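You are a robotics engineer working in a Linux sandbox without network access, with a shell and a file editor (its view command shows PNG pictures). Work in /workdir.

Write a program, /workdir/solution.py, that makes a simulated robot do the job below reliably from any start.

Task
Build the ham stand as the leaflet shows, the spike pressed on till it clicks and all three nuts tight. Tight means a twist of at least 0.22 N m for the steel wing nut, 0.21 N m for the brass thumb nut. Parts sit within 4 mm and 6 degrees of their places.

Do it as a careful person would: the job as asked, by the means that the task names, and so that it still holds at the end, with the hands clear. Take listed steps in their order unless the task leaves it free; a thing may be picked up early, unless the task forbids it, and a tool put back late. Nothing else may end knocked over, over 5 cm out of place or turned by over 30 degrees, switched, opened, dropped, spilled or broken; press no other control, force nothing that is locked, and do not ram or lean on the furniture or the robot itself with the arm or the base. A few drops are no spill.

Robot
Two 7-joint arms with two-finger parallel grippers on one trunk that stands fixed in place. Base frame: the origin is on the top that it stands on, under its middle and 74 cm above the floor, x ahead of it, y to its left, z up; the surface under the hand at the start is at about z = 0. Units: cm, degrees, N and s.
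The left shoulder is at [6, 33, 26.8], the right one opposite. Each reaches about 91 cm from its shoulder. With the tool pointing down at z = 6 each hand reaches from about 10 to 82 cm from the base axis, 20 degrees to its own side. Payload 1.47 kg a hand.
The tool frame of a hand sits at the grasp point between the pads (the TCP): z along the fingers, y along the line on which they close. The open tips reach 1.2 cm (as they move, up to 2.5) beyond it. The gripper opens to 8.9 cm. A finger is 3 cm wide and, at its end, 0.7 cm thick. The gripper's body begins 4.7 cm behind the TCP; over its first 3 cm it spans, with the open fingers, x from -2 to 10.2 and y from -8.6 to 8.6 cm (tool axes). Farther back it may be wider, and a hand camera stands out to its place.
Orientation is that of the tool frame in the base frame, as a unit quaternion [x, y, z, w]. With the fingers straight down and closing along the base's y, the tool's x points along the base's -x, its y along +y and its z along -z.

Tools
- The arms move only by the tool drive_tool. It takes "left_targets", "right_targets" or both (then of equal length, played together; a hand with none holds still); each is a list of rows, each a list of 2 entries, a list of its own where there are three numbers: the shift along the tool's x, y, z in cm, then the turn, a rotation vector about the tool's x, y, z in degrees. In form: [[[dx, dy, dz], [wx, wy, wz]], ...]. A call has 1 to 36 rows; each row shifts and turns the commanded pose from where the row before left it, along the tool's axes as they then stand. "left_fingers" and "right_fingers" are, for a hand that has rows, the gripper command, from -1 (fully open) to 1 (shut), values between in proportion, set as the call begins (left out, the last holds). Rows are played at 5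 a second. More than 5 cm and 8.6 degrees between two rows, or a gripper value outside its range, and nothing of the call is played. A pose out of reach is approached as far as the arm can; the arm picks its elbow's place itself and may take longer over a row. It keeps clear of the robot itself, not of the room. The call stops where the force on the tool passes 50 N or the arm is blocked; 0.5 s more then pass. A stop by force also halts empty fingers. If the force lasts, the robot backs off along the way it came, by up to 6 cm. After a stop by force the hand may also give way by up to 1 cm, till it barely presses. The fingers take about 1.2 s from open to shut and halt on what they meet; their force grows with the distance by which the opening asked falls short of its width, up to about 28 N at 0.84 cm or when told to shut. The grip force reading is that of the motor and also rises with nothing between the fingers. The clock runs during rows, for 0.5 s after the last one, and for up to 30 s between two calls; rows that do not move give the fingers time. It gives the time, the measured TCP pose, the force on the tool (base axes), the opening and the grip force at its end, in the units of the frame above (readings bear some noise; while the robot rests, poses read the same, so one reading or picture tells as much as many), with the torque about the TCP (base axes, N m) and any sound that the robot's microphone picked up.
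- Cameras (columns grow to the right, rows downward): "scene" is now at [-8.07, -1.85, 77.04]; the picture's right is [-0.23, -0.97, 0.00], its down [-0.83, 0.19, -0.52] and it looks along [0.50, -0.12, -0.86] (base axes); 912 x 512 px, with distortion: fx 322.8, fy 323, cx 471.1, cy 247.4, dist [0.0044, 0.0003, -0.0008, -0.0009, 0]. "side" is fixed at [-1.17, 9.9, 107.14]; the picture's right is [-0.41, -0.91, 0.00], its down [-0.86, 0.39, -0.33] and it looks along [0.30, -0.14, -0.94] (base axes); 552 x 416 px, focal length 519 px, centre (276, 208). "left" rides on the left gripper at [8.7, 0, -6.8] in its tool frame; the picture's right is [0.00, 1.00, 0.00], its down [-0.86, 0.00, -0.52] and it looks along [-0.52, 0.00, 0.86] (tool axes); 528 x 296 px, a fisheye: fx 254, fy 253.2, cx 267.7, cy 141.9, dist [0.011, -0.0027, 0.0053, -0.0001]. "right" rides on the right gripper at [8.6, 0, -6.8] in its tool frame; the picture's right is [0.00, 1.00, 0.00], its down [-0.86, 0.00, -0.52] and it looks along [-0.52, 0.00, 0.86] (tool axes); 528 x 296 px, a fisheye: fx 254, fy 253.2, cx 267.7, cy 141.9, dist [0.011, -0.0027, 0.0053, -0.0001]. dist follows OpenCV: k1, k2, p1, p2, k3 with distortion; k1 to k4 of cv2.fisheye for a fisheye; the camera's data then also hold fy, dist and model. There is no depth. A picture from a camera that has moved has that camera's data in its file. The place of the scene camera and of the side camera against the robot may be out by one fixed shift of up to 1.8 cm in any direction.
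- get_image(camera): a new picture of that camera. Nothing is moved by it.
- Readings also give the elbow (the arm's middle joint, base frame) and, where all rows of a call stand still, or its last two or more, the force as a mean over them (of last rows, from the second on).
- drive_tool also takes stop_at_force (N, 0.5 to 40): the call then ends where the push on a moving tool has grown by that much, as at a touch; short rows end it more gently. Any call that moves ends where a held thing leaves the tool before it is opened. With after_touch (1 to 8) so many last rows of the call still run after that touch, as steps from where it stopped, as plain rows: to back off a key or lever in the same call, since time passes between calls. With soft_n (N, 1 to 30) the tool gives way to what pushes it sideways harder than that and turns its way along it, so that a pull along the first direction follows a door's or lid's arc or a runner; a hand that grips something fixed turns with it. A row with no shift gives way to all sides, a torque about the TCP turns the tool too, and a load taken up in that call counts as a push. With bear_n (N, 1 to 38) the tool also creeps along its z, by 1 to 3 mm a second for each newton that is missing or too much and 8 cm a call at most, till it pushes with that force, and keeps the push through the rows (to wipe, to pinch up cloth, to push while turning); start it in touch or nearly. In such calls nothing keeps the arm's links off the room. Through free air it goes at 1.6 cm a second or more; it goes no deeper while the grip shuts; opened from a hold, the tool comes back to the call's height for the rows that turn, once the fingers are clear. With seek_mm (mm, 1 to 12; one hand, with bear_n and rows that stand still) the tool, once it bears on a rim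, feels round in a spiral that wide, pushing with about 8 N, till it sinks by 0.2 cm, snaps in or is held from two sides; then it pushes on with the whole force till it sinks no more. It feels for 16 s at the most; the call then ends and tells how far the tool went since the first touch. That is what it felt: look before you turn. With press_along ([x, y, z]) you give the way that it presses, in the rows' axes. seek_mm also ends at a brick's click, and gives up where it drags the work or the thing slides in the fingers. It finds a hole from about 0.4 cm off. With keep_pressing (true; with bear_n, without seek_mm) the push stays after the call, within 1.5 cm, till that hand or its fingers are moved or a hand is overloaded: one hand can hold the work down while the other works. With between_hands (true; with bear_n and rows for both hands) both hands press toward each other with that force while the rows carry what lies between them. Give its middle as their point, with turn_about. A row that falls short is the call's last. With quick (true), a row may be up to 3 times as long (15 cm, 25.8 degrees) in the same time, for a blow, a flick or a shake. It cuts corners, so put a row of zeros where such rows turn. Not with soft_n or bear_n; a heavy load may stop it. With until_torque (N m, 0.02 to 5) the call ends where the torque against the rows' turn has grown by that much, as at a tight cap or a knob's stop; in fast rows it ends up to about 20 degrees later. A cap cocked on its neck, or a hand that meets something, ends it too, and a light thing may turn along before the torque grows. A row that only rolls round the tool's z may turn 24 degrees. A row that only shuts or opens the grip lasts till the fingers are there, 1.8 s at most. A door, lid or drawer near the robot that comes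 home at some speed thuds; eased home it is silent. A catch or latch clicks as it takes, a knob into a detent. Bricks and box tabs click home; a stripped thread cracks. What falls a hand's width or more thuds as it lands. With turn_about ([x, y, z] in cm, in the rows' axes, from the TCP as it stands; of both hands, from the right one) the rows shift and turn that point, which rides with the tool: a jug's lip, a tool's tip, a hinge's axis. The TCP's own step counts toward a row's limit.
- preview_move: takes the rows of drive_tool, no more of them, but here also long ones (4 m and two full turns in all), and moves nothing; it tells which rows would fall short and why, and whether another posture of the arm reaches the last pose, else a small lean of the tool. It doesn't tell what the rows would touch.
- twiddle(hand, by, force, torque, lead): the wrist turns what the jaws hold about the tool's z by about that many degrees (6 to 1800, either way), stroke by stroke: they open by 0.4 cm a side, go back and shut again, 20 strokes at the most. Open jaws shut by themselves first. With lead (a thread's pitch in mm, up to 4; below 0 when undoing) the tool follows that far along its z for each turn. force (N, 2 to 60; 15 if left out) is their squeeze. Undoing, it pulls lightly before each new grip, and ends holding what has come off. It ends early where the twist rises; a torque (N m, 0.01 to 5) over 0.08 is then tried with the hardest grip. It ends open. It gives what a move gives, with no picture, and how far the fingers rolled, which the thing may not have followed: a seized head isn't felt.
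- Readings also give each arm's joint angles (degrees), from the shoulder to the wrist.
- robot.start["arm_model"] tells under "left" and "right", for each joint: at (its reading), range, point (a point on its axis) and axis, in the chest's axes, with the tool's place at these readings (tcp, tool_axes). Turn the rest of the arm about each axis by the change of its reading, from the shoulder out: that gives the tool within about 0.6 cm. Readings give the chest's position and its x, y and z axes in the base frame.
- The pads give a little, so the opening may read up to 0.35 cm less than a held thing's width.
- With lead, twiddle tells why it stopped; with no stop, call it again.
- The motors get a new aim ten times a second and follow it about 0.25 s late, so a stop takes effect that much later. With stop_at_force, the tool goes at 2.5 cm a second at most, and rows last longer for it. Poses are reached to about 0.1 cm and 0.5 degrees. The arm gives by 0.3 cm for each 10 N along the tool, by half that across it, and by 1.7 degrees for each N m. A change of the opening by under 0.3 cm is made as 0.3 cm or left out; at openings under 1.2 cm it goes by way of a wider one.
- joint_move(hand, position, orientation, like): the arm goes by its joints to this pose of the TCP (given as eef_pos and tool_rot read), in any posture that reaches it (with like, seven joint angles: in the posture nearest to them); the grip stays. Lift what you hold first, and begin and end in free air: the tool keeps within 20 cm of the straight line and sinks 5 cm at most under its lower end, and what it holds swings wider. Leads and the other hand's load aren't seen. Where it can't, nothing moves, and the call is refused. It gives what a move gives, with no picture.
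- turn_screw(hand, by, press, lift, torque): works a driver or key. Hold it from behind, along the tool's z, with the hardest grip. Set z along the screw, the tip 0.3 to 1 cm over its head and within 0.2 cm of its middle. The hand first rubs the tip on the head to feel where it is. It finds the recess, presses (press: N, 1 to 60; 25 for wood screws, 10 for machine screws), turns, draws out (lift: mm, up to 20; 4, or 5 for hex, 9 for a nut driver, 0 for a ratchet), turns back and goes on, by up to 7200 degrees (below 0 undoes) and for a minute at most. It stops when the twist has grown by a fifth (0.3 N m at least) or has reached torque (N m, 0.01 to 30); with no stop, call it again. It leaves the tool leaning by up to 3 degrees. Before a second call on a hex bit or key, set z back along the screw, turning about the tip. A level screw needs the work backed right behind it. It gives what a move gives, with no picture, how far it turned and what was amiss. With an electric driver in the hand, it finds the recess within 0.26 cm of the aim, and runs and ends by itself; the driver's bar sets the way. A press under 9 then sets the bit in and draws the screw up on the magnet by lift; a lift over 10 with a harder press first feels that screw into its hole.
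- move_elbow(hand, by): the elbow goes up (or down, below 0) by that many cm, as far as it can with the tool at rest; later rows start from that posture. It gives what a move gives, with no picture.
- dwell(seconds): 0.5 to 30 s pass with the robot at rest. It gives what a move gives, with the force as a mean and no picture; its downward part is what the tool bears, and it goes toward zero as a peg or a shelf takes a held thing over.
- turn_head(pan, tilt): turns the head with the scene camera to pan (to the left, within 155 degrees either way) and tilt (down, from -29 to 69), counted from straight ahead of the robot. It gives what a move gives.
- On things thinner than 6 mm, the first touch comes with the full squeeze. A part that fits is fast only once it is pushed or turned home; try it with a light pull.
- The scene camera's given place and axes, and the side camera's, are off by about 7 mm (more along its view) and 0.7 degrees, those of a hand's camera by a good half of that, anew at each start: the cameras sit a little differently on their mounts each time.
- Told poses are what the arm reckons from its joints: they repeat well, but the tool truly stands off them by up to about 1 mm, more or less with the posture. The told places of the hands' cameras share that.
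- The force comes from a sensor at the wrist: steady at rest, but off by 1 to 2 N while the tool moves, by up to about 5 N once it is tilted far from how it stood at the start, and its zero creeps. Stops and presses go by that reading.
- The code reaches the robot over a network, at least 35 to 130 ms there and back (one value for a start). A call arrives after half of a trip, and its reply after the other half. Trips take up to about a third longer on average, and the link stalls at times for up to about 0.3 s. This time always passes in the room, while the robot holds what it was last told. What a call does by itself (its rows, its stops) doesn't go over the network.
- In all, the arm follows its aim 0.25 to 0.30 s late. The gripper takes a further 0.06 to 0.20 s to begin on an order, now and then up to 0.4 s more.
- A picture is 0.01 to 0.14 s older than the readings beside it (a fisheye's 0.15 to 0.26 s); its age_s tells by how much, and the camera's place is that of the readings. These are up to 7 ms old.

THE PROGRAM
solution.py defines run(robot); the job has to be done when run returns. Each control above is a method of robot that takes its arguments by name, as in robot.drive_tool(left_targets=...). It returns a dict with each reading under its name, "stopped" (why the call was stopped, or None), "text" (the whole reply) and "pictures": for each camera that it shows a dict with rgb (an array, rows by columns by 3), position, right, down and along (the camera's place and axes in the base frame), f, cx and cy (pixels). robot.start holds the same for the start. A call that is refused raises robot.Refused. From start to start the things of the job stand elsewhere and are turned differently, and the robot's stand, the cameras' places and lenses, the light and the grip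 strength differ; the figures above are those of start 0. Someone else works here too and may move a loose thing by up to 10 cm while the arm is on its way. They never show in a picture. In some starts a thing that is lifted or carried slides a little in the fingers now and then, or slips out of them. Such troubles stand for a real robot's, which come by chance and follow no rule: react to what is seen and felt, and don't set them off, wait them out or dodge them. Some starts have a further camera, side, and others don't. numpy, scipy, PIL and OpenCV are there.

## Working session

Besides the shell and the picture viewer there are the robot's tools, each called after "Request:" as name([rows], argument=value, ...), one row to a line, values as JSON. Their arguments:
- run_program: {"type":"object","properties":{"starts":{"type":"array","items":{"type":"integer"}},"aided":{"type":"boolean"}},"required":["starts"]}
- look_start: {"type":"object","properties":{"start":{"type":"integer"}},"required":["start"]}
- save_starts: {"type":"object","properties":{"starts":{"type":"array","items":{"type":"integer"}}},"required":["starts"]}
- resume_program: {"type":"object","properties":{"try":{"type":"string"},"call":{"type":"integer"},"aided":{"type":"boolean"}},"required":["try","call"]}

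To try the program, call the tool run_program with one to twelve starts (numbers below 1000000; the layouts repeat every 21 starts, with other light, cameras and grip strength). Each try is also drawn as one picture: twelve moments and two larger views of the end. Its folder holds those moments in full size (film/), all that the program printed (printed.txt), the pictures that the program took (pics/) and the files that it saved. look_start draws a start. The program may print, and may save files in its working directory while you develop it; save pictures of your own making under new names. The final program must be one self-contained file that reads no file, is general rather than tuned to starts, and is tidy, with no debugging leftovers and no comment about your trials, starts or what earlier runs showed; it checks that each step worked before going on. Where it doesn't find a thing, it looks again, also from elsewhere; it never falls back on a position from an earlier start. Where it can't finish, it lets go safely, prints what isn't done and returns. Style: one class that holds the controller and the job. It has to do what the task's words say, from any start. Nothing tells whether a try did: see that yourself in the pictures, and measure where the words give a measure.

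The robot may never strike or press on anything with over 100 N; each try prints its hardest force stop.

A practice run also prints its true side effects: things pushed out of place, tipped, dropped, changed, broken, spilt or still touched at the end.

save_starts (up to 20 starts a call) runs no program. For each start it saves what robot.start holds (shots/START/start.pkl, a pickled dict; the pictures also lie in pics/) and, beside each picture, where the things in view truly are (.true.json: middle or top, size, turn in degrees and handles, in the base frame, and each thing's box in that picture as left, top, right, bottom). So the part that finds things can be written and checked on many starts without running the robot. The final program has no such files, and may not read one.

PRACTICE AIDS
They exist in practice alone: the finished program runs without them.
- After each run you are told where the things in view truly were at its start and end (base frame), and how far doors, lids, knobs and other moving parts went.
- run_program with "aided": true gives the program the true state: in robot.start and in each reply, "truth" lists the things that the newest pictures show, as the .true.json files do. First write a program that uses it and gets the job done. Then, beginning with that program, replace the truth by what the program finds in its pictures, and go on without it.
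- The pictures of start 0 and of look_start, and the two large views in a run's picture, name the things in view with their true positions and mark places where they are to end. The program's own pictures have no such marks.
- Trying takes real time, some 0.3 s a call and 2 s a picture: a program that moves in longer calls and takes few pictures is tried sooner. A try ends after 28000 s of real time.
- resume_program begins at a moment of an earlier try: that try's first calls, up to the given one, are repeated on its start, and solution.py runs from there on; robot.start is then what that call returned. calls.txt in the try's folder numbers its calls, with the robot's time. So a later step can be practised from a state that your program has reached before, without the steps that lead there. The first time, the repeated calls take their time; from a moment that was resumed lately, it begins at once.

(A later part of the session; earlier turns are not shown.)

Request:
run_program(starts=[0], aided=true)

```text
start 0: the program ran to its end; ended at 107 s after 100 calls; force stops 0; side effects: none; picture: runs/004_start0/film.png
truly, at the start (base frame, cm): ham stand board middle [27.6, -13.5, 2.2], turned -93.0 degrees; wooden upright middle [42.4, -47.9, 12.2], turned 22.0 degrees; dark brace middle [32.4, -40.3, 4.6], turned -115.0 degrees; steel spacer middle [43.2, -10.1, 2.2], turned -20.0 degrees; dark brace middle [26.6, -50.1, 4.6], turned -101.0 degrees; steel spacer middle [46.7, -19.5, 2.2], turned -93.0 degrees; hoof saddle middle [45.3, 12.4, 1.5], turned -90.0 degrees; clamp bar middle [49.0, 20.0, 0.8], turned 59.0 degrees; red drip cup middle [28.4, 39.4, 1.7], turned 144.0 degrees; black cradle middle [28.5, 15.1, 2.3], turned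 90.0 degrees; steel wing nut middle [20.8, -39.6, 0.9], turned -94.0 degrees; steel wing nut middle [11.7, -24.1, 0.9], turned -103.0 degrees; brass thumb nut middle [17.1, 17.1, 0.9], turned -95.0 degrees; blunt spike middle [45.5, -3.5, 0.8], turned 79.0 degrees; leaflet middle [61.8, -14.9, 13.3], turned -98.0 degrees
truly, at the end (base frame, cm): ham stand board middle [27.6, -13.5, 2.2], turned -93.0 degrees; wooden upright middle [55.1, -42.8, 1.4], turned -158.0 degrees; dark brace middle [32.4, -40.3, 4.6], turned -115.0 degrees; steel spacer middle [43.2, -10.1, 2.2], turned -20.0 degrees; dark brace middle [26.6, -50.1, 4.6], turned -101.0 degrees; steel spacer middle [46.7, -19.5, 2.2], turned -93.0 degrees; hoof saddle middle [45.3, 12.4, 1.5], turned -90.0 degrees; clamp bar middle [49.0, 20.0, 0.8], turned 59.0 degrees; red drip cup middle [28.4, 39.4, 1.7], turned 144.0 degrees; black cradle middle [28.5, 15.1, 2.3], turned 90.0 degrees; steel wing nut middle [20.8, -39.6, 0.9], turned -94.0 degrees; steel wing nut middle [11.7, -24.1, 0.9], turned -103.0 degrees; brass thumb nut middle [17.1, 17.1, 0.9], turned -95.0 degrees; blunt spike middle [45.5, -3.5, 0.8], turned 79.0 degrees
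oal [ 11.858 -23.204   7.055] err [ 0.302  2.004 -0.235] [-0.105 22.194  0.251] F [-0.3, 0.2, 0.2] w 8.89 [112.5, -50.2, -53.9, 172.5, -39.7, 75.3, -158.9] t 79.7
right goal [ 11.245 -23.312   7.055] err [ 0.935  2.142 -0.225] [-7.949 21.306 39.737] F [-0.1, 0.2, 0.1] w 8.89 [112.7, -50.0, -54.0, 172.4, -39.6, 75.2, -158.9] t 80.6
right goal [ 25. -25.  25.] err [ -8.72   2.59 -12.41] [ 10.381  12.648 -53.812] F [-0.2, 0.0, 0.1] w 8.89 [125.2, -104.1, -60.6, 164.1, -52.3, 122.3, -117.9] t 83.0
right goal [ 47.097 -10.1     9.722] err [-0.047  0.07  -0.072] [0.11  0.103 0.031] F [0.3, 0.2, 0.2] w 8.89 [150.2, -87.2, -84.6, 90.5, -58.6, 109.4, -112.8] t 85.4
right goal [ 43.078 -10.1    10.769] err [-0.098 -0.01   0.061] [-0.115 -0.344 -0.115] F [-0.1, 0.1, 0.1] w 8.89 [133.7, -83.1, -79.1, 127.5, -78.3, 94.2, -97.8] t 86.9
right goal [ 30. -25.  30.] err [ 0.06 -0.01  0.01] [-0.115 -0.229 -0.115] F [0.4, -0.4, 0.2] w 8.89 [109.3, -84.0, -38.6, 136.3, -44.6, 117.4, -100.0] t 88.9
right goal [ 30.422 -50.843  15.724] err [-0.052 -0.017  0.196] [0.526 0.425 0.235] F [0.0, 0.4, 0.1] w 8.89 [80.1, -95.6, -67.5, 122.2, -58.4, 136.5, -132.2] t 91.9
right goal [ 24.454 -49.683  16.197] err [-0.024  0.083  0.003] [-0.364 -0.195  0.364] F [-0.1, -0.2, -0.2] w 8.89 [44.2, -106.3, -55.5, 155.6, -64.2, 118.4, -147.2] t 93.4
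right goal [ 20.824 -48.977  14.774] err [0.266 0.037 0.066] [ 0.473  1.103 -0.148] F [0.0, -0.1, -0.1] w 8.89 [-1.2, -115.8, -59.7, 175.6, -64.0, 99.1, -175.2] t 94.6
right goal [ 26.6   -47.914  16.197] err [-0.09  -0.096 -0.037] [0.081 0.567 0.   ] F [0.1, 0.0, 0.1] w 8.89 [21.1, -65.0, -51.6, 158.9, -45.7, 79.0, -85.6] t 98.3
right goal [ 28. -45.  36.] err [-0.05  0.15 -0.04] [ 0.    -0.344  0.115] F [0.0, 0.0, -0.2] w 8.89 [52.4, -69.4, -34.2, 127.8, -35.1, 113.1, -156.5] t 101.3
right goal [ 46.009 -46.442  31.724] err [-0.009 -0.008 -0.074] [-0.175  0.404 -0.085] F [-0.1, 0.2, 0.1] w 8.89 [114.9, -58.7, -75.1, 82.7, -56.0, 137.7, -173.8] t 102.9
right goal [ 38.938 -49.299  33.768] err [-0.048 -0.061 -0.058] [ 0.156 -0.203 -0.148] F [0.2, 0.1, 0.0] w 8.89 [84.9, -80.4, -44.9, 113.3, -58.7, 125.0, -170.1] t 104.5
right goal [ 32.242 -52.004  29.136] err [1.368 0.564 1.074] [0.136 7.194 0.104] F [0.2, 0.1, -0.3] w 8.89 [71.0, -115.6, -33.3, 137.3, -66.2, 118.3, -175.3] t 106.2
right goal [ 26.526 -54.314  25.93 ] err [6.874 2.854 4.17 ] [-0.028  2.288  0.036] F [0.3, -0.1, -0.2] w 8.89 [70.7, -115.8, -33.3, 137.5, -66.0, 118.5, -175.4] t 107.1
```

```bash
cd /workdir; cut -c1-230 runs/004_start0/printed.txt | head -70; cat > dev/mont.py <<'EOF'
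import sys,cv2,numpy as np,os
def mont(files,out,cols=2,sc=1.8,flip=True):
    ims=[]
    for f in files:
        im=cv2.imread(f)
        if flip and im.shape[1]==528: im=im[::-1,::-1]
        im=cv2.resize(im,None,fx=sc,fy=sc,interpolation=cv2.INTER_CUBIC)
        cv2.putText(im,os.path.basename(f),(5,20),0,0.6,(0,255,255),2); ims.append(im)
    H=max(i.shape[0] for i in ims);W=max(i.shape[1] for i in ims)
    ims=[np.pad(i,((0,H-i.shape[0]),(0,W-i.shape[1]),(0,0))) for i in ims]
    while len(ims)%cols: ims.append(np.zeros_like(ims[0]))
    cv2.imwrite(out,np.vstack([np.hstack(ims[i:i+cols]) for i in range(0,len(ims),cols)]))
if __name__=='__main__':
    mont(sys.argv[4:],sys.argv[1],int(sys.argv[2]),float(sys.argv[3]))
EOF
python3 dev/mont.py tmp/a.png 2 1.7 runs/004_start0/cradle*.png
```

```text
{'name': 'ham stand board', 'centre': [27.6, -13.5, 2.2], 'size': [42.0, 15.0, 4.4], 'yaw': -93.0, 'tilt': 0, 'foot_top_z': [0.0, 4.4]}
{'name': 'wooden upright', 'centre': [42.4, -47.9, 12.2], 'size': [2.8, 11.2, 24.3], 'yaw': 22.0, 'tilt': 0, 'foot_top_z': [0.0, 24.3]}
{'name': 'dark brace', 'centre': [32.4, -40.3, 4.6], 'size': [5.6, 1.6, 9.1], 'yaw': -115.0, 'tilt': 0, 'foot_top_z': [0.0, 9.1]}
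{'name': 'steel spacer', 'centre': [43.2, -10.1, 2.2], 'size': [1.8, 1.8, 4.4], 'yaw': -20.0, 'tilt': 0, 'foot_top_z': [0.0, 4.4]}
{'name': 'dark brace', 'centre': [26.6, -50.1, 4.6], 'size': [5.6, 1.6, 9.1], 'yaw': -101.0, 'tilt': 0, 'foot_top_z': [0.0, 9.1]}
{'name': 'steel spacer', 'centre': [46.7, -19.5, 2.2], 'size': [1.8, 1.8, 4.4], 'yaw': -93.0, 'tilt': 0, 'foot_top_z': [0.0, 4.4]}
{'name': 'hoof saddle', 'centre': [45.3, 12.4, 1.5], 'size': [3.4, 11.6, 3.0], 'yaw': -90.0, 'tilt': 0, 'foot_top_z': [0.0, 3.0]}
{'name': 'clamp bar', 'centre': [49.0, 20.0, 0.8], 'size': [2.8, 11.6, 1.5], 'yaw': 59.0, 'tilt': 0, 'foot_top_z': [0.0, 1.5]}
{'name': 'red drip cup', 'centre': [28.4, 39.4, 1.7], 'size': [8.9, 5.5, 3.4], 'yaw': 144.0, 'tilt': 0, 'foot_top_z': [0.0, 3.4]}
{'name': 'black cradle', 'centre': [28.5, 15.1, 2.3], 'size': [11.3, 12.4, 4.6], 'yaw': 90.0, 'tilt': 0, 'foot_top_z': [0.0, 4.6]}
{'name': 'steel wing nut', 'centre': [20.8, -39.6, 0.9], 'size': [4.2, 1.7, 2.4], 'yaw': -94.0, 'tilt': 90, 'foot_top_z': [0.0, 1.7]}
{'name': 'steel wing nut', 'centre': [11.7, -24.1, 0.9], 'size': [4.2, 1.7, 2.4], 'yaw': -103.0, 'tilt': 90, 'foot_top_z': [0.0, 1.7]}
{'name': 'brass thumb nut', 'centre': [17.1, 17.1, 0.9], 'size': [3.2, 3.2, 1.8], 'yaw': -95.0, 'tilt': 0, 'foot_top_z': [0.0, 1.8]}
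{'name': 'blunt spike', 'centre': [45.5, -3.5, 0.8], 'size': [1.6, 1.6, 3.2], 'yaw': 79.0, 'tilt': 90, 'foot_top_z': [0.0, 1.6]}
{'name': 'leaflet', 'centre': [61.8, -14.9, 13.3], 'size': [42.0, 19.3, 26.5], 'yaw': -98.0, 'tilt': 0, 'foot_top_z': [0.0, 26.5]}
right goal [ 36. -25.  32.] err [-0.01  0.01 -0.08] [-0.229  0.    -0.115] F [0.1, -0.1, -0.2] w 8.89 [54.1, -38.9, -28.0, 131.2, -17.1, 84.4, -146.7] t 1.2
left goal [32.394 15.1   11.723] err [-0.004  0.02   0.007] [-0.362 -0.148  0.019] F [0.0, 0.0, 0.1] w 8.89 [41.7, 3.5, -16.4, 132.3, 13.9, 73.4, -162.5] t 3.6
left goal [27.346 15.1   11.483] err [0.064 0.06  0.087] [ 0.344  0.    -0.115] F [0.1, -0.1, 0.1] w 8.89 [42.9, -28.8, -3.5, 163.8, -2.1, 44.8, -138.7] t 5.3
left goal [27.923 16.099 11.483] err [-0.053 -0.059 -0.033] [-0.099  0.057  0.101] F [0.0, 0.1, 0.1] w 8.89 [81.1, -39.3, -46.7, 162.1, -35.4, 52.9, -175.2] t 7.6
left goal [27.923 14.101 11.483] err [ 0.057  0.029 -0.033] [-0.157  0.042 -0.414] F [0.0, 0.2, 0.2] w 8.89 [62.2, -27.4, -23.4, 161.4, -14.8, 45.0, -67.8] t 11.5
left goal [25.973 19.477 10.107] err [ 0.537 -0.947  0.243] [ -3.834   2.805 -18.625] F [0.3, -0.4, 0.1] w 8.89 [74.8, -115.2, -81.4, 180.9, -90.0, 95.0, -147.3] t 16.5
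left goal [23.446 15.1   10.107] err [2.994 3.24  0.243] [19.286  4.666 35.636] F [0.4, -0.4, -0.1] w 8.89 [75.8, -113.8, -80.7, 180.9, -90.0, 93.9, -145.3] t 17.4
left goal [19.048 13.725  7.722] err [ 0.082 -0.005  0.018] [-0.127  0.035 -0.147] F [-0.2, 0.6, 0.2] w 8.89 [147.3, -77.0, -84.5, 142.3, -54.0, 103.3, -129.0] t 19.6
left goal [17.297 16.759  7.912] err [-0.047 -0.029  0.008] [-0.256  0.015 -0.155] F [0.3, -0.2, 0.2] w 8.89 [110.9, -93.1, -70.2, 174.0, -70.7, 95.2, -134.6] t 21.2
left goal [16.396 18.32   7.778] err [ 0.514 -0.92   0.082] [-0.062  8.272 -0.133] F [0.2, -0.3, 0.5] w 8.89 [101.9, -115.7, -75.9, 181.2, -80.2, 110.4, -138.7] t 22.2
left goal [31.552 37.11   9.723] err [ 0.098 -0.     0.037] [-0.089  0.22   0.394] F [-0.1, 0.6, 0.2] w 8.89 [98.3, -84.9, -78.1, 139.7, -63.9, 122.2, -153.1] t 24.3
left goal [27.884 39.775 10.626] err [-0.064 -0.045 -0.016] [-0.035 -0.109  0.   ] F [0.1, 0.4, 0.3] w 8.89 [55.9, -106.9, -67.3, 165.1, -72.3, 112.0, -175.0] t 26.0
left goal [27.847 39.081 10.626] err [ 0.063 -0.031 -0.056] [-0.251  0.051 -0.269] F [0.3, -0.1, -0.2] w 8.89 [51.4, -93.4, -66.5, 166.2, -67.9, 98.9, -111.2] t 28.5
left goal [49.195 12.4   10.723] err [-0.165 -0.07   0.087] [ 0.049 -0.038  0.251] F [0.2, 0.4, 0.1] w 8.89 [148.9, -77.1, -92.1, 88.0, -50.6, 105.1, -120.6] t 31.2
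left goal [44.662 12.4   10.626] err [ 0.048 -0.01   0.054] [ 0.115 -0.115 -0.115] F [0.1, 0.0, -0.3] w 8.89 [128.8, -72.2, -83.5, 127.2, -72.0, 84.2, -103.8] t 32.7
left goal [45.3   13.038 10.626] err [-0.09  -0.098  0.034] [ -0.081   0.081 -15.939] F [0.3, -0.1, 0.1] w 8.89 [133.4, -96.8, -73.8, 125.7, -86.1, 107.2, -175.3] t 35.6
left goal [45.3   16.624  9.548] err [-0.14  -3.694  1.082] [ -3.172  24.511 -15.82 ] F [0.0, -0.2, 0.0] w 8.89 [135.7, -104.8, -70.0, 125.8, -90.6, 114.4, -175.2] t 36.4
left goal [52.339 17.994  9.723] err [0.031 0.046 0.117] [-0.195 -0.123 -0.127] F [0.0, 0.4, 0.4] w 8.89 [154.8, -89.2, -79.2, 80.3, -75.9, 128.4, -149.3] t 38.5
left goal [48.453 20.329  9.626] err [ 0.017  0.061 -0.096] [-0.141 -0.08  -0.038] F [0.1, 0.2, 0.1] w 8.89 [122.7, -97.4, -75.4, 125.9, -87.6, 106.2, -143.1] t 40.1
left goal [49.329 20.547  9.626] err [-0.599 -0.097 -0.096] [ -0.104  -0.059 -58.326] F [0.1, 0.0, 0.1] w 8.89 [123.7, -100.9, -73.7, 125.4, -89.7, 109.4, -175.2] t 41.8
left goal [51.175 23.62   8.548] err [-2.455 -3.17   0.982] [-12.819  22.731 -57.339] F [0.1, 0.1, 0.1] w 8.89 [123.7, -100.8, -73.7, 125.4, -89.7, 109.4, -175.1] t 42.7
left goal [32.19  -0.204 11.723] err [-0.06   0.014  0.067] [-0.5   -0.107  0.073] F [-0.2, 0.2, 0.2] w 8.89 [157.1, -91.2, -80.2, 108.8, -56.6, 102.4, -91.1] t 45.1
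left goal [28.178  0.006 10.769] err [-0.018  0.064 -0.009] [ 0.576  0.1   -0.021] F [0.0, 0.1, 0.2] w 8.89 [151.6, -83.2, -77.8, 135.3, -76.6, 93.1, -75.0] t 46.6
left goal [24.911  0.178  9.99 ] err [-0.021 -0.028 -0.04 ] [-0.087  0.043 -0.046] F [-0.1, -0.1, 0.2] w 8.89 [158.3, -72.4, -77.6, 148.3, -90.8, 95.6, -55.3] t 48.1
left goal [30.  0. 25.] err [-0.03 -0.09  0.08] [0.    0.115 0.344] F [-0.9, 0.2, 0.0] w 8.89 [156.5, -75.4, -61.0, 120.0, -61.8, 106.3, -75.9] t 49.5
left goal [49.326 -4.244  6.722] err [0.054 0.154 0.028] [ 0.101 -0.138 -0.142] F [0.2, -0.1, 0.6] w 8.89 [38.9, 56.8, -7.1, 57.6, 17.4, 95.0, -160.4] t 53.5
left goal [46.393 -3.674  7.055] err [ 0.027  0.084 -0.085] [ 0.239  0.092 -0.445] F [0.0, -0.2, 0.3] w 8.89 [55.1, 26.7, -14.1, 109.8, 9.2, 44.6, -154.8] t 54.9
left goal [35. 20. 25.] err [ 0.09 -0.11  0.14] [-0.115  0.115  0.344] F [0.1, 0.0, 0.0] w 8.89 [48.7, -32.9, -20.4, 141.1, -11.6, 70.6, -145.1] t 57.3
left goal [40. 35. 30.] err [ 0.   -0.01  0.12] [-0.458  0.    -0.115] F [0.0, -0.1, 0.0] w 8.89 [41.5, -34.3, -34.3, 129.8, -19.2, 80.2, -164.4] t 59.1
right goal [ 31.478 -13.703  24.727] err [ 0.042 -0.027  0.023] [0.088 0.1   0.118] F [0.1, 0.4, 0.4] w 8.89 [63.6, -9.3, -35.7, 122.1, 10.7, 92.1, -149.4] t 60.5
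right goal [ 20.779 -13.143  21.91 ] err [ 0.001  0.013 -0.04 ] [-0.353 -0.335  0.093] F [0.2, 0.1, 0.2] w 8.89 [62.9, -47.6, -7.9, 156.5, -6.3, 70.5, -117.3] t 61.9
right goal [ 31.491 -13.704  10.723] err [ 0.039  0.044 -0.023] [ 0.378  0.458 -0.037] F [0.1, 0.3, 0.2] w 8.89 [66.0, 5.5, -39.4, 133.4, 18.7, 71.9, -161.9] t 63.5
right goal [ 26.963 -13.467  11.626] err [-0.093 -0.113  0.024] [ 0.109 -0.232  0.208] F [0.1, -0.3, 0.1] w 8.89 [62.1, -28.6, -20.7, 162.2, -13.9, 45.6, -123.2] t 65.0
right goal [ 27.281 -14.053  11.626] err [-0.011  0.043 -0.026] [-0.141 -0.214 -0.158] F [0.1, -0.2, 0.2] w 8.89 [81.7, -35.2, -43.0, 161.2, -30.5, 50.2, -175.2] t 67.3
right goal [ 30.89  -26.204  11.723] err [-0.01   0.014  0.017] [ 0.05  -0.263  0.223] F [0.0, 0.4, 0.2] w 8.89 [79.5, -15.7, -68.8, 142.4, -5.6, 73.4, -158.4] t 69.9
right goal [ 25.848 -25.94   12.483] err [-0.008 -0.03   0.017] [-0.109  0.232  0.093] F [0.0, -0.2, 0.2] w 8.89 [49.3, -57.9, -34.3, 172.2, -31.7, 64.5, -132.6] t 71.3
right goal [ 26.423 -26.999  12.483] err [ 0.007 -0.001  0.037] [-0.141 -0.214 -0.158] F [0.1, -0.1, 0.1] w 8.89 [74.9, -84.7, -57.7, 168.0, -57.2, 91.0, -175.4] t 73.6
right goal [ 30. -25.  25.] err [0.09 0.12 0.04] [0.229 0.    0.   ] F [0.1, 0.0, 0.2] w 8.89 [76.4, -63.3, -38.9, 147.7, -34.3, 89.8, -123.3] t 75.9
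right goal [ 12.377 -20.262   6.722] err [-0.087 -0.158  0.008] [ 0.262  0.357 -0.239] F [0.0, -0.1, 0.2] w 8.89 [125.9, -36.2, -61.3, 164.9, -33.0, 74.2, -160.6] t 78.7
right goal [ 11.858 -23.204   7.055] err [ 0.302  2.004 -0.235] [-0.105 22.194  0.251] F [-0.3, 0.2, 0.2] w 8.89 [112.5, -50.2, -53.9, 172.5, -39.7, 75.3, -158.9] t 79.7
right goal [ 11.245 -23.312   7.055] err [ 0.935  2.142 -0.225] [-7.949 21.306 39.737] F [-0.1, 0.2, 0.1] w 8.89 [112.7, -50.0, -54.0, 172.4, -39.6, 75.2, -158.9] t 80.6
right goal [ 25. -25.  25.] err [ -8.72   2.59 -12.41] [ 10.381  12.648 -53.812] F [-0.2, 0.0, 0.1] w 8.89 [125.2, -104.1, -60.6, 164.1, -52.3, 122.3, -117.9] t 83.0
right goal [ 47.097 -10.1     9.722] err [-0.047  0.07  -0.072] [0.11  0.103 0.031] F [0.3, 0.2, 0.2] w 8.89 [150.2, -87.2, -84.6, 90.5, -58.6, 109.4, -112.8] t 85.4
right goal [ 43.078 -10.1    10.769] err [-0.098 -0.01   0.061] [-0.115 -0.344 -0.115] F [-0.1, 0.1, 0.1] w 8.89 [133.7, -83.1, -79.1, 127.5, -78.3, 94.2, -97.8] t 86.9
right goal [ 30. -25.  30.] err [ 0.06 -0.01  0.01] [-0.115 -0.229 -0.115] F [0.4, -0.4, 0.2] w 8.89 [109.3, -84.0, -38.6, 136.3, -44.6, 117.4, -100.0] t 88.9
right goal [ 30.422 -50.843  15.724] err [-0.052 -0.017  0.196] [0.526 0.425 0.235] F [0.0, 0.4, 0.1] w 8.89 [80.1, -95.6, -67.5, 122.2, -58.4, 136.5, -132.2] t 91.9
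right goal [ 24.454 -49.683  16.197] err [-0.024  0.083  0.003] [-0.364 -0.195  0.364] F [-0.1, -0.2, -0.2] w 8.89 [44.2, -106.3, -55.5, 155.6, -64.2, 118.4, -147.2] t 93.4
right goal [ 20.824 -48.977  14.774] err [0.266 0.037 0.066] [ 0.473  1.103 -0.148] F [0.0, -0.1, -0.1] w 8.89 [-1.2, -115.8, -59.7, 175.6, -64.0, 99.1, -175.2] t 94.6
right goal [ 26.6   -47.914  16.197] err [-0.09  -0.096 -0.037] [0.081 0.567 0.   ] F [0.1, 0.0, 0.1] w 8.89 [21.1, -65.0, -51.6, 158.9, -45.7, 79.0, -85.6] t 98.3
right goal [ 28. -45.  36.] err [-0.05  0.15 -0.04] [ 0.    -0.344  0.115] F [0.0, 0.0, -0.2] w 8.89 [52.4, -69.4, -34.2, 127.8, -35.1, 113.1, -156.5] t 101.3
right goal [ 46.009 -46.442  31.724] err [-0.009 -0.008 -0.074] [-0.175  0.404 -0.085] F [-0.1, 0.2, 0.1] w 8.89 [114.9, -58.7, -75.1, 82.7, -56.0, 137.7, -173.8] t 102.9
right goal [ 38.938 -49.299  33.768] err [-0.048 -0.061 -0.058] [ 0.156 -0.203 -0.148] F [0.2, 0.1, 0.0] w 8.89 [84.9, -80.4, -44.9, 113.3, -58.7, 125.0, -170.1] t 104.5
right goal [ 32.242 -52.004  29.136] err [1.368 0.564 1.074] [0.136 7.194 0.104] F [0.2, 0.1, -0.3] w 8.89 [71.0, -115.6, -33.3, 137.3, -66.2, 118.3, -175.3] t 106.2
right goal [ 26.526 -54.314  25.93 ] err [6.874 2.854 4.17 ] [-0.028  2.288  0.036] F [0.3, -0.1, -0.2] w 8.89 [70.7, -115.8, -33.3, 137.5, -66.0, 118.5, -175.4] t 107.1
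```

View /workdir/tmp/a.png

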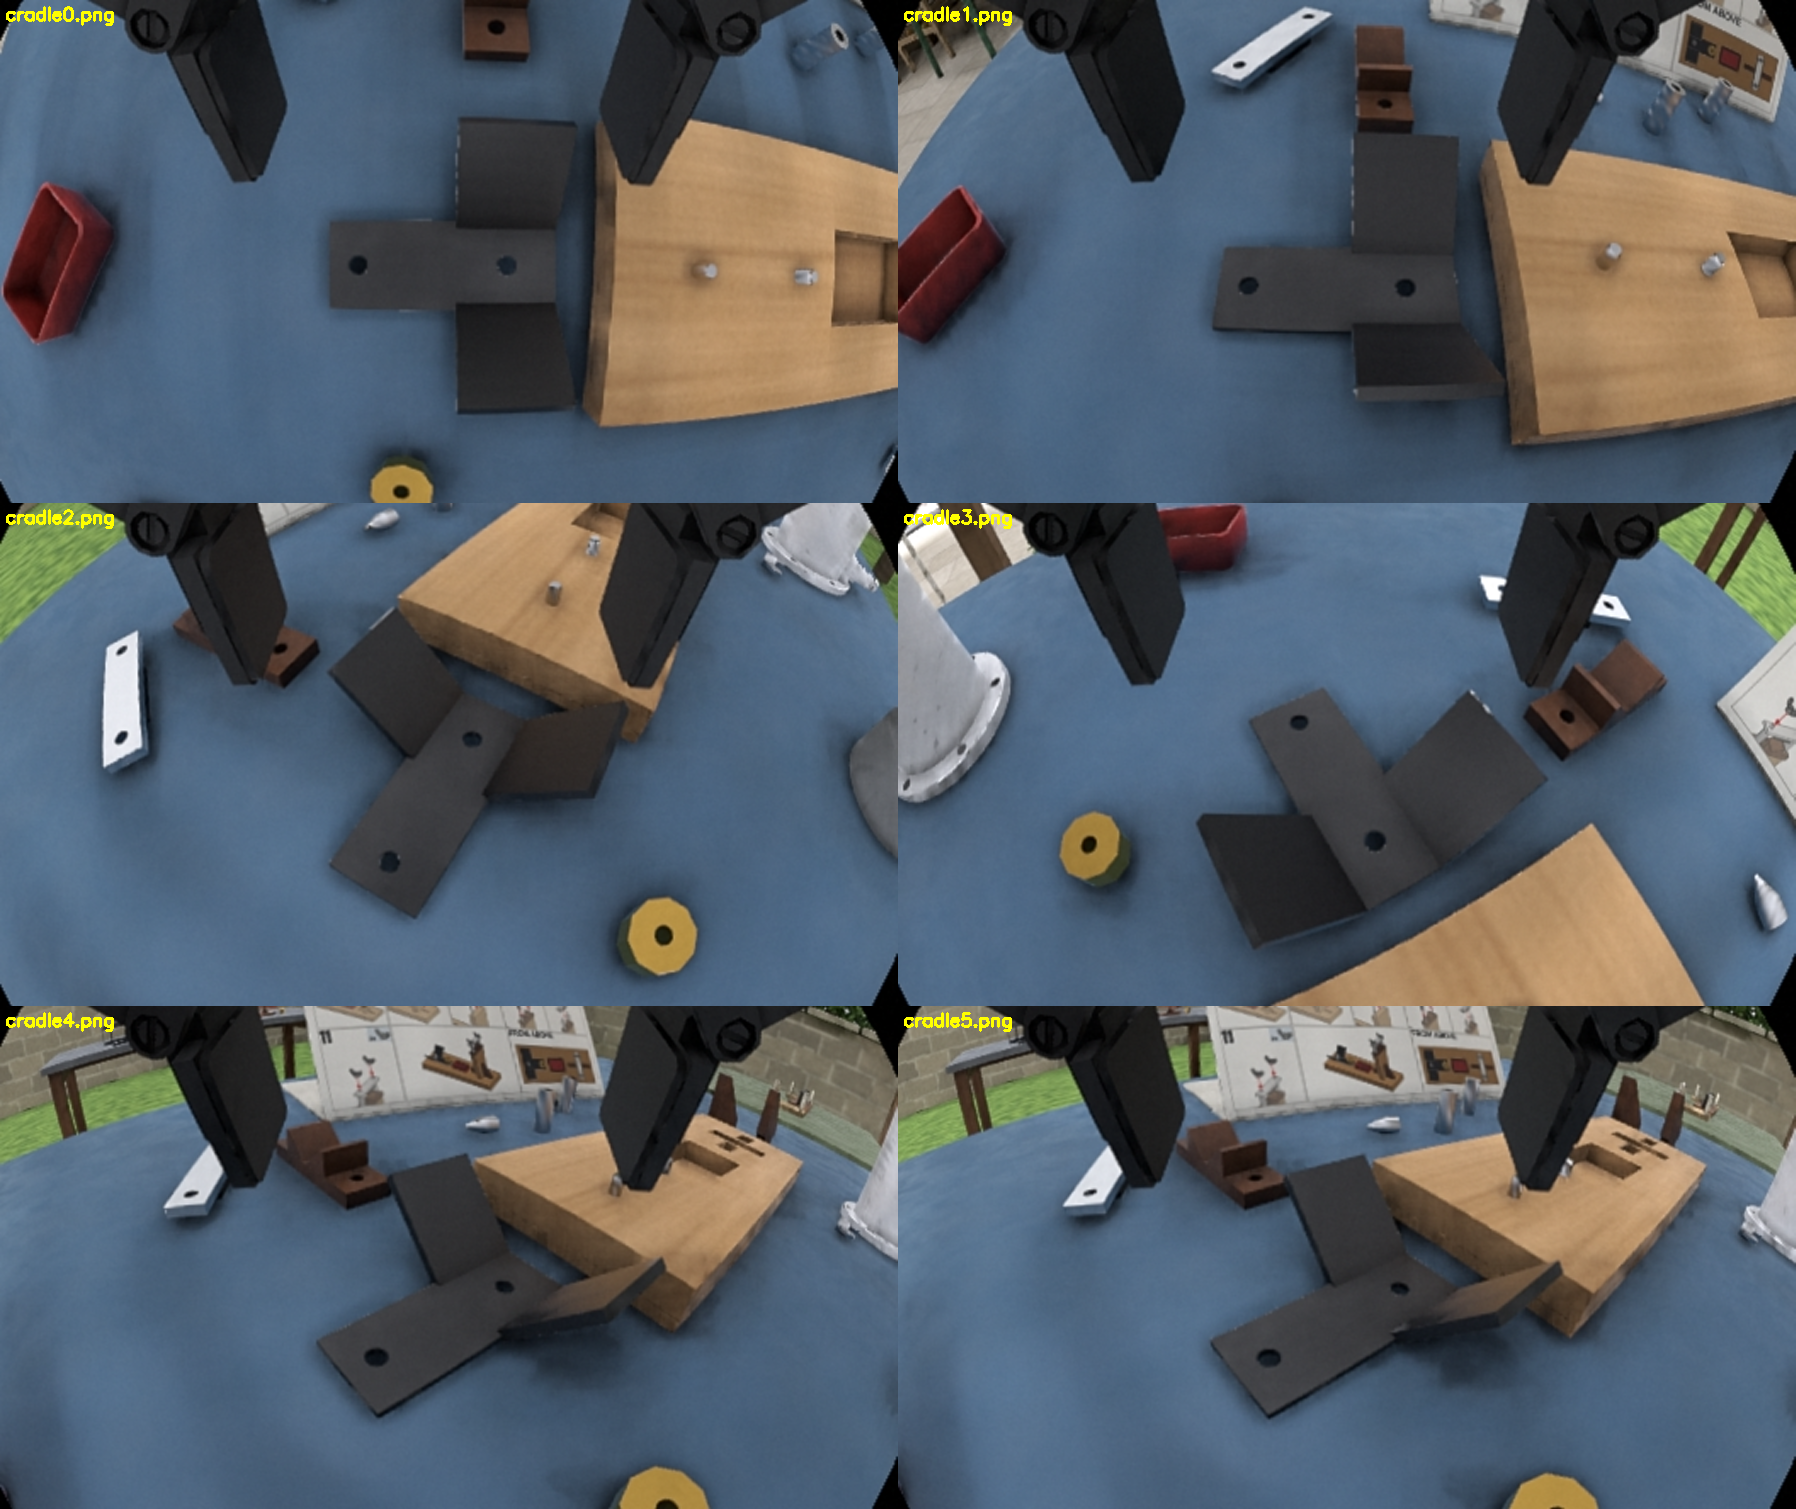

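```bash
cd /workdir; d=runs/004_start0; python3 dev/mont.py tmp/a.png 2 1.7 $d/brass1.png $d/brass2.png $d/cup[01].png $d/saddle[013].png $d/bar1.png; python3 dev/mont.py tmp/b.png 2 1.7 $d/studs[12].png $d/spike[01].png $d/board0.png $d/recess1.png $d/slots[01].png;  python3 dev/mont.py tmp/c.png 2 1.7 $d/wing[01].png $d/spacer[01].png $d/brace[0123].png
```

```text
(no output)
```

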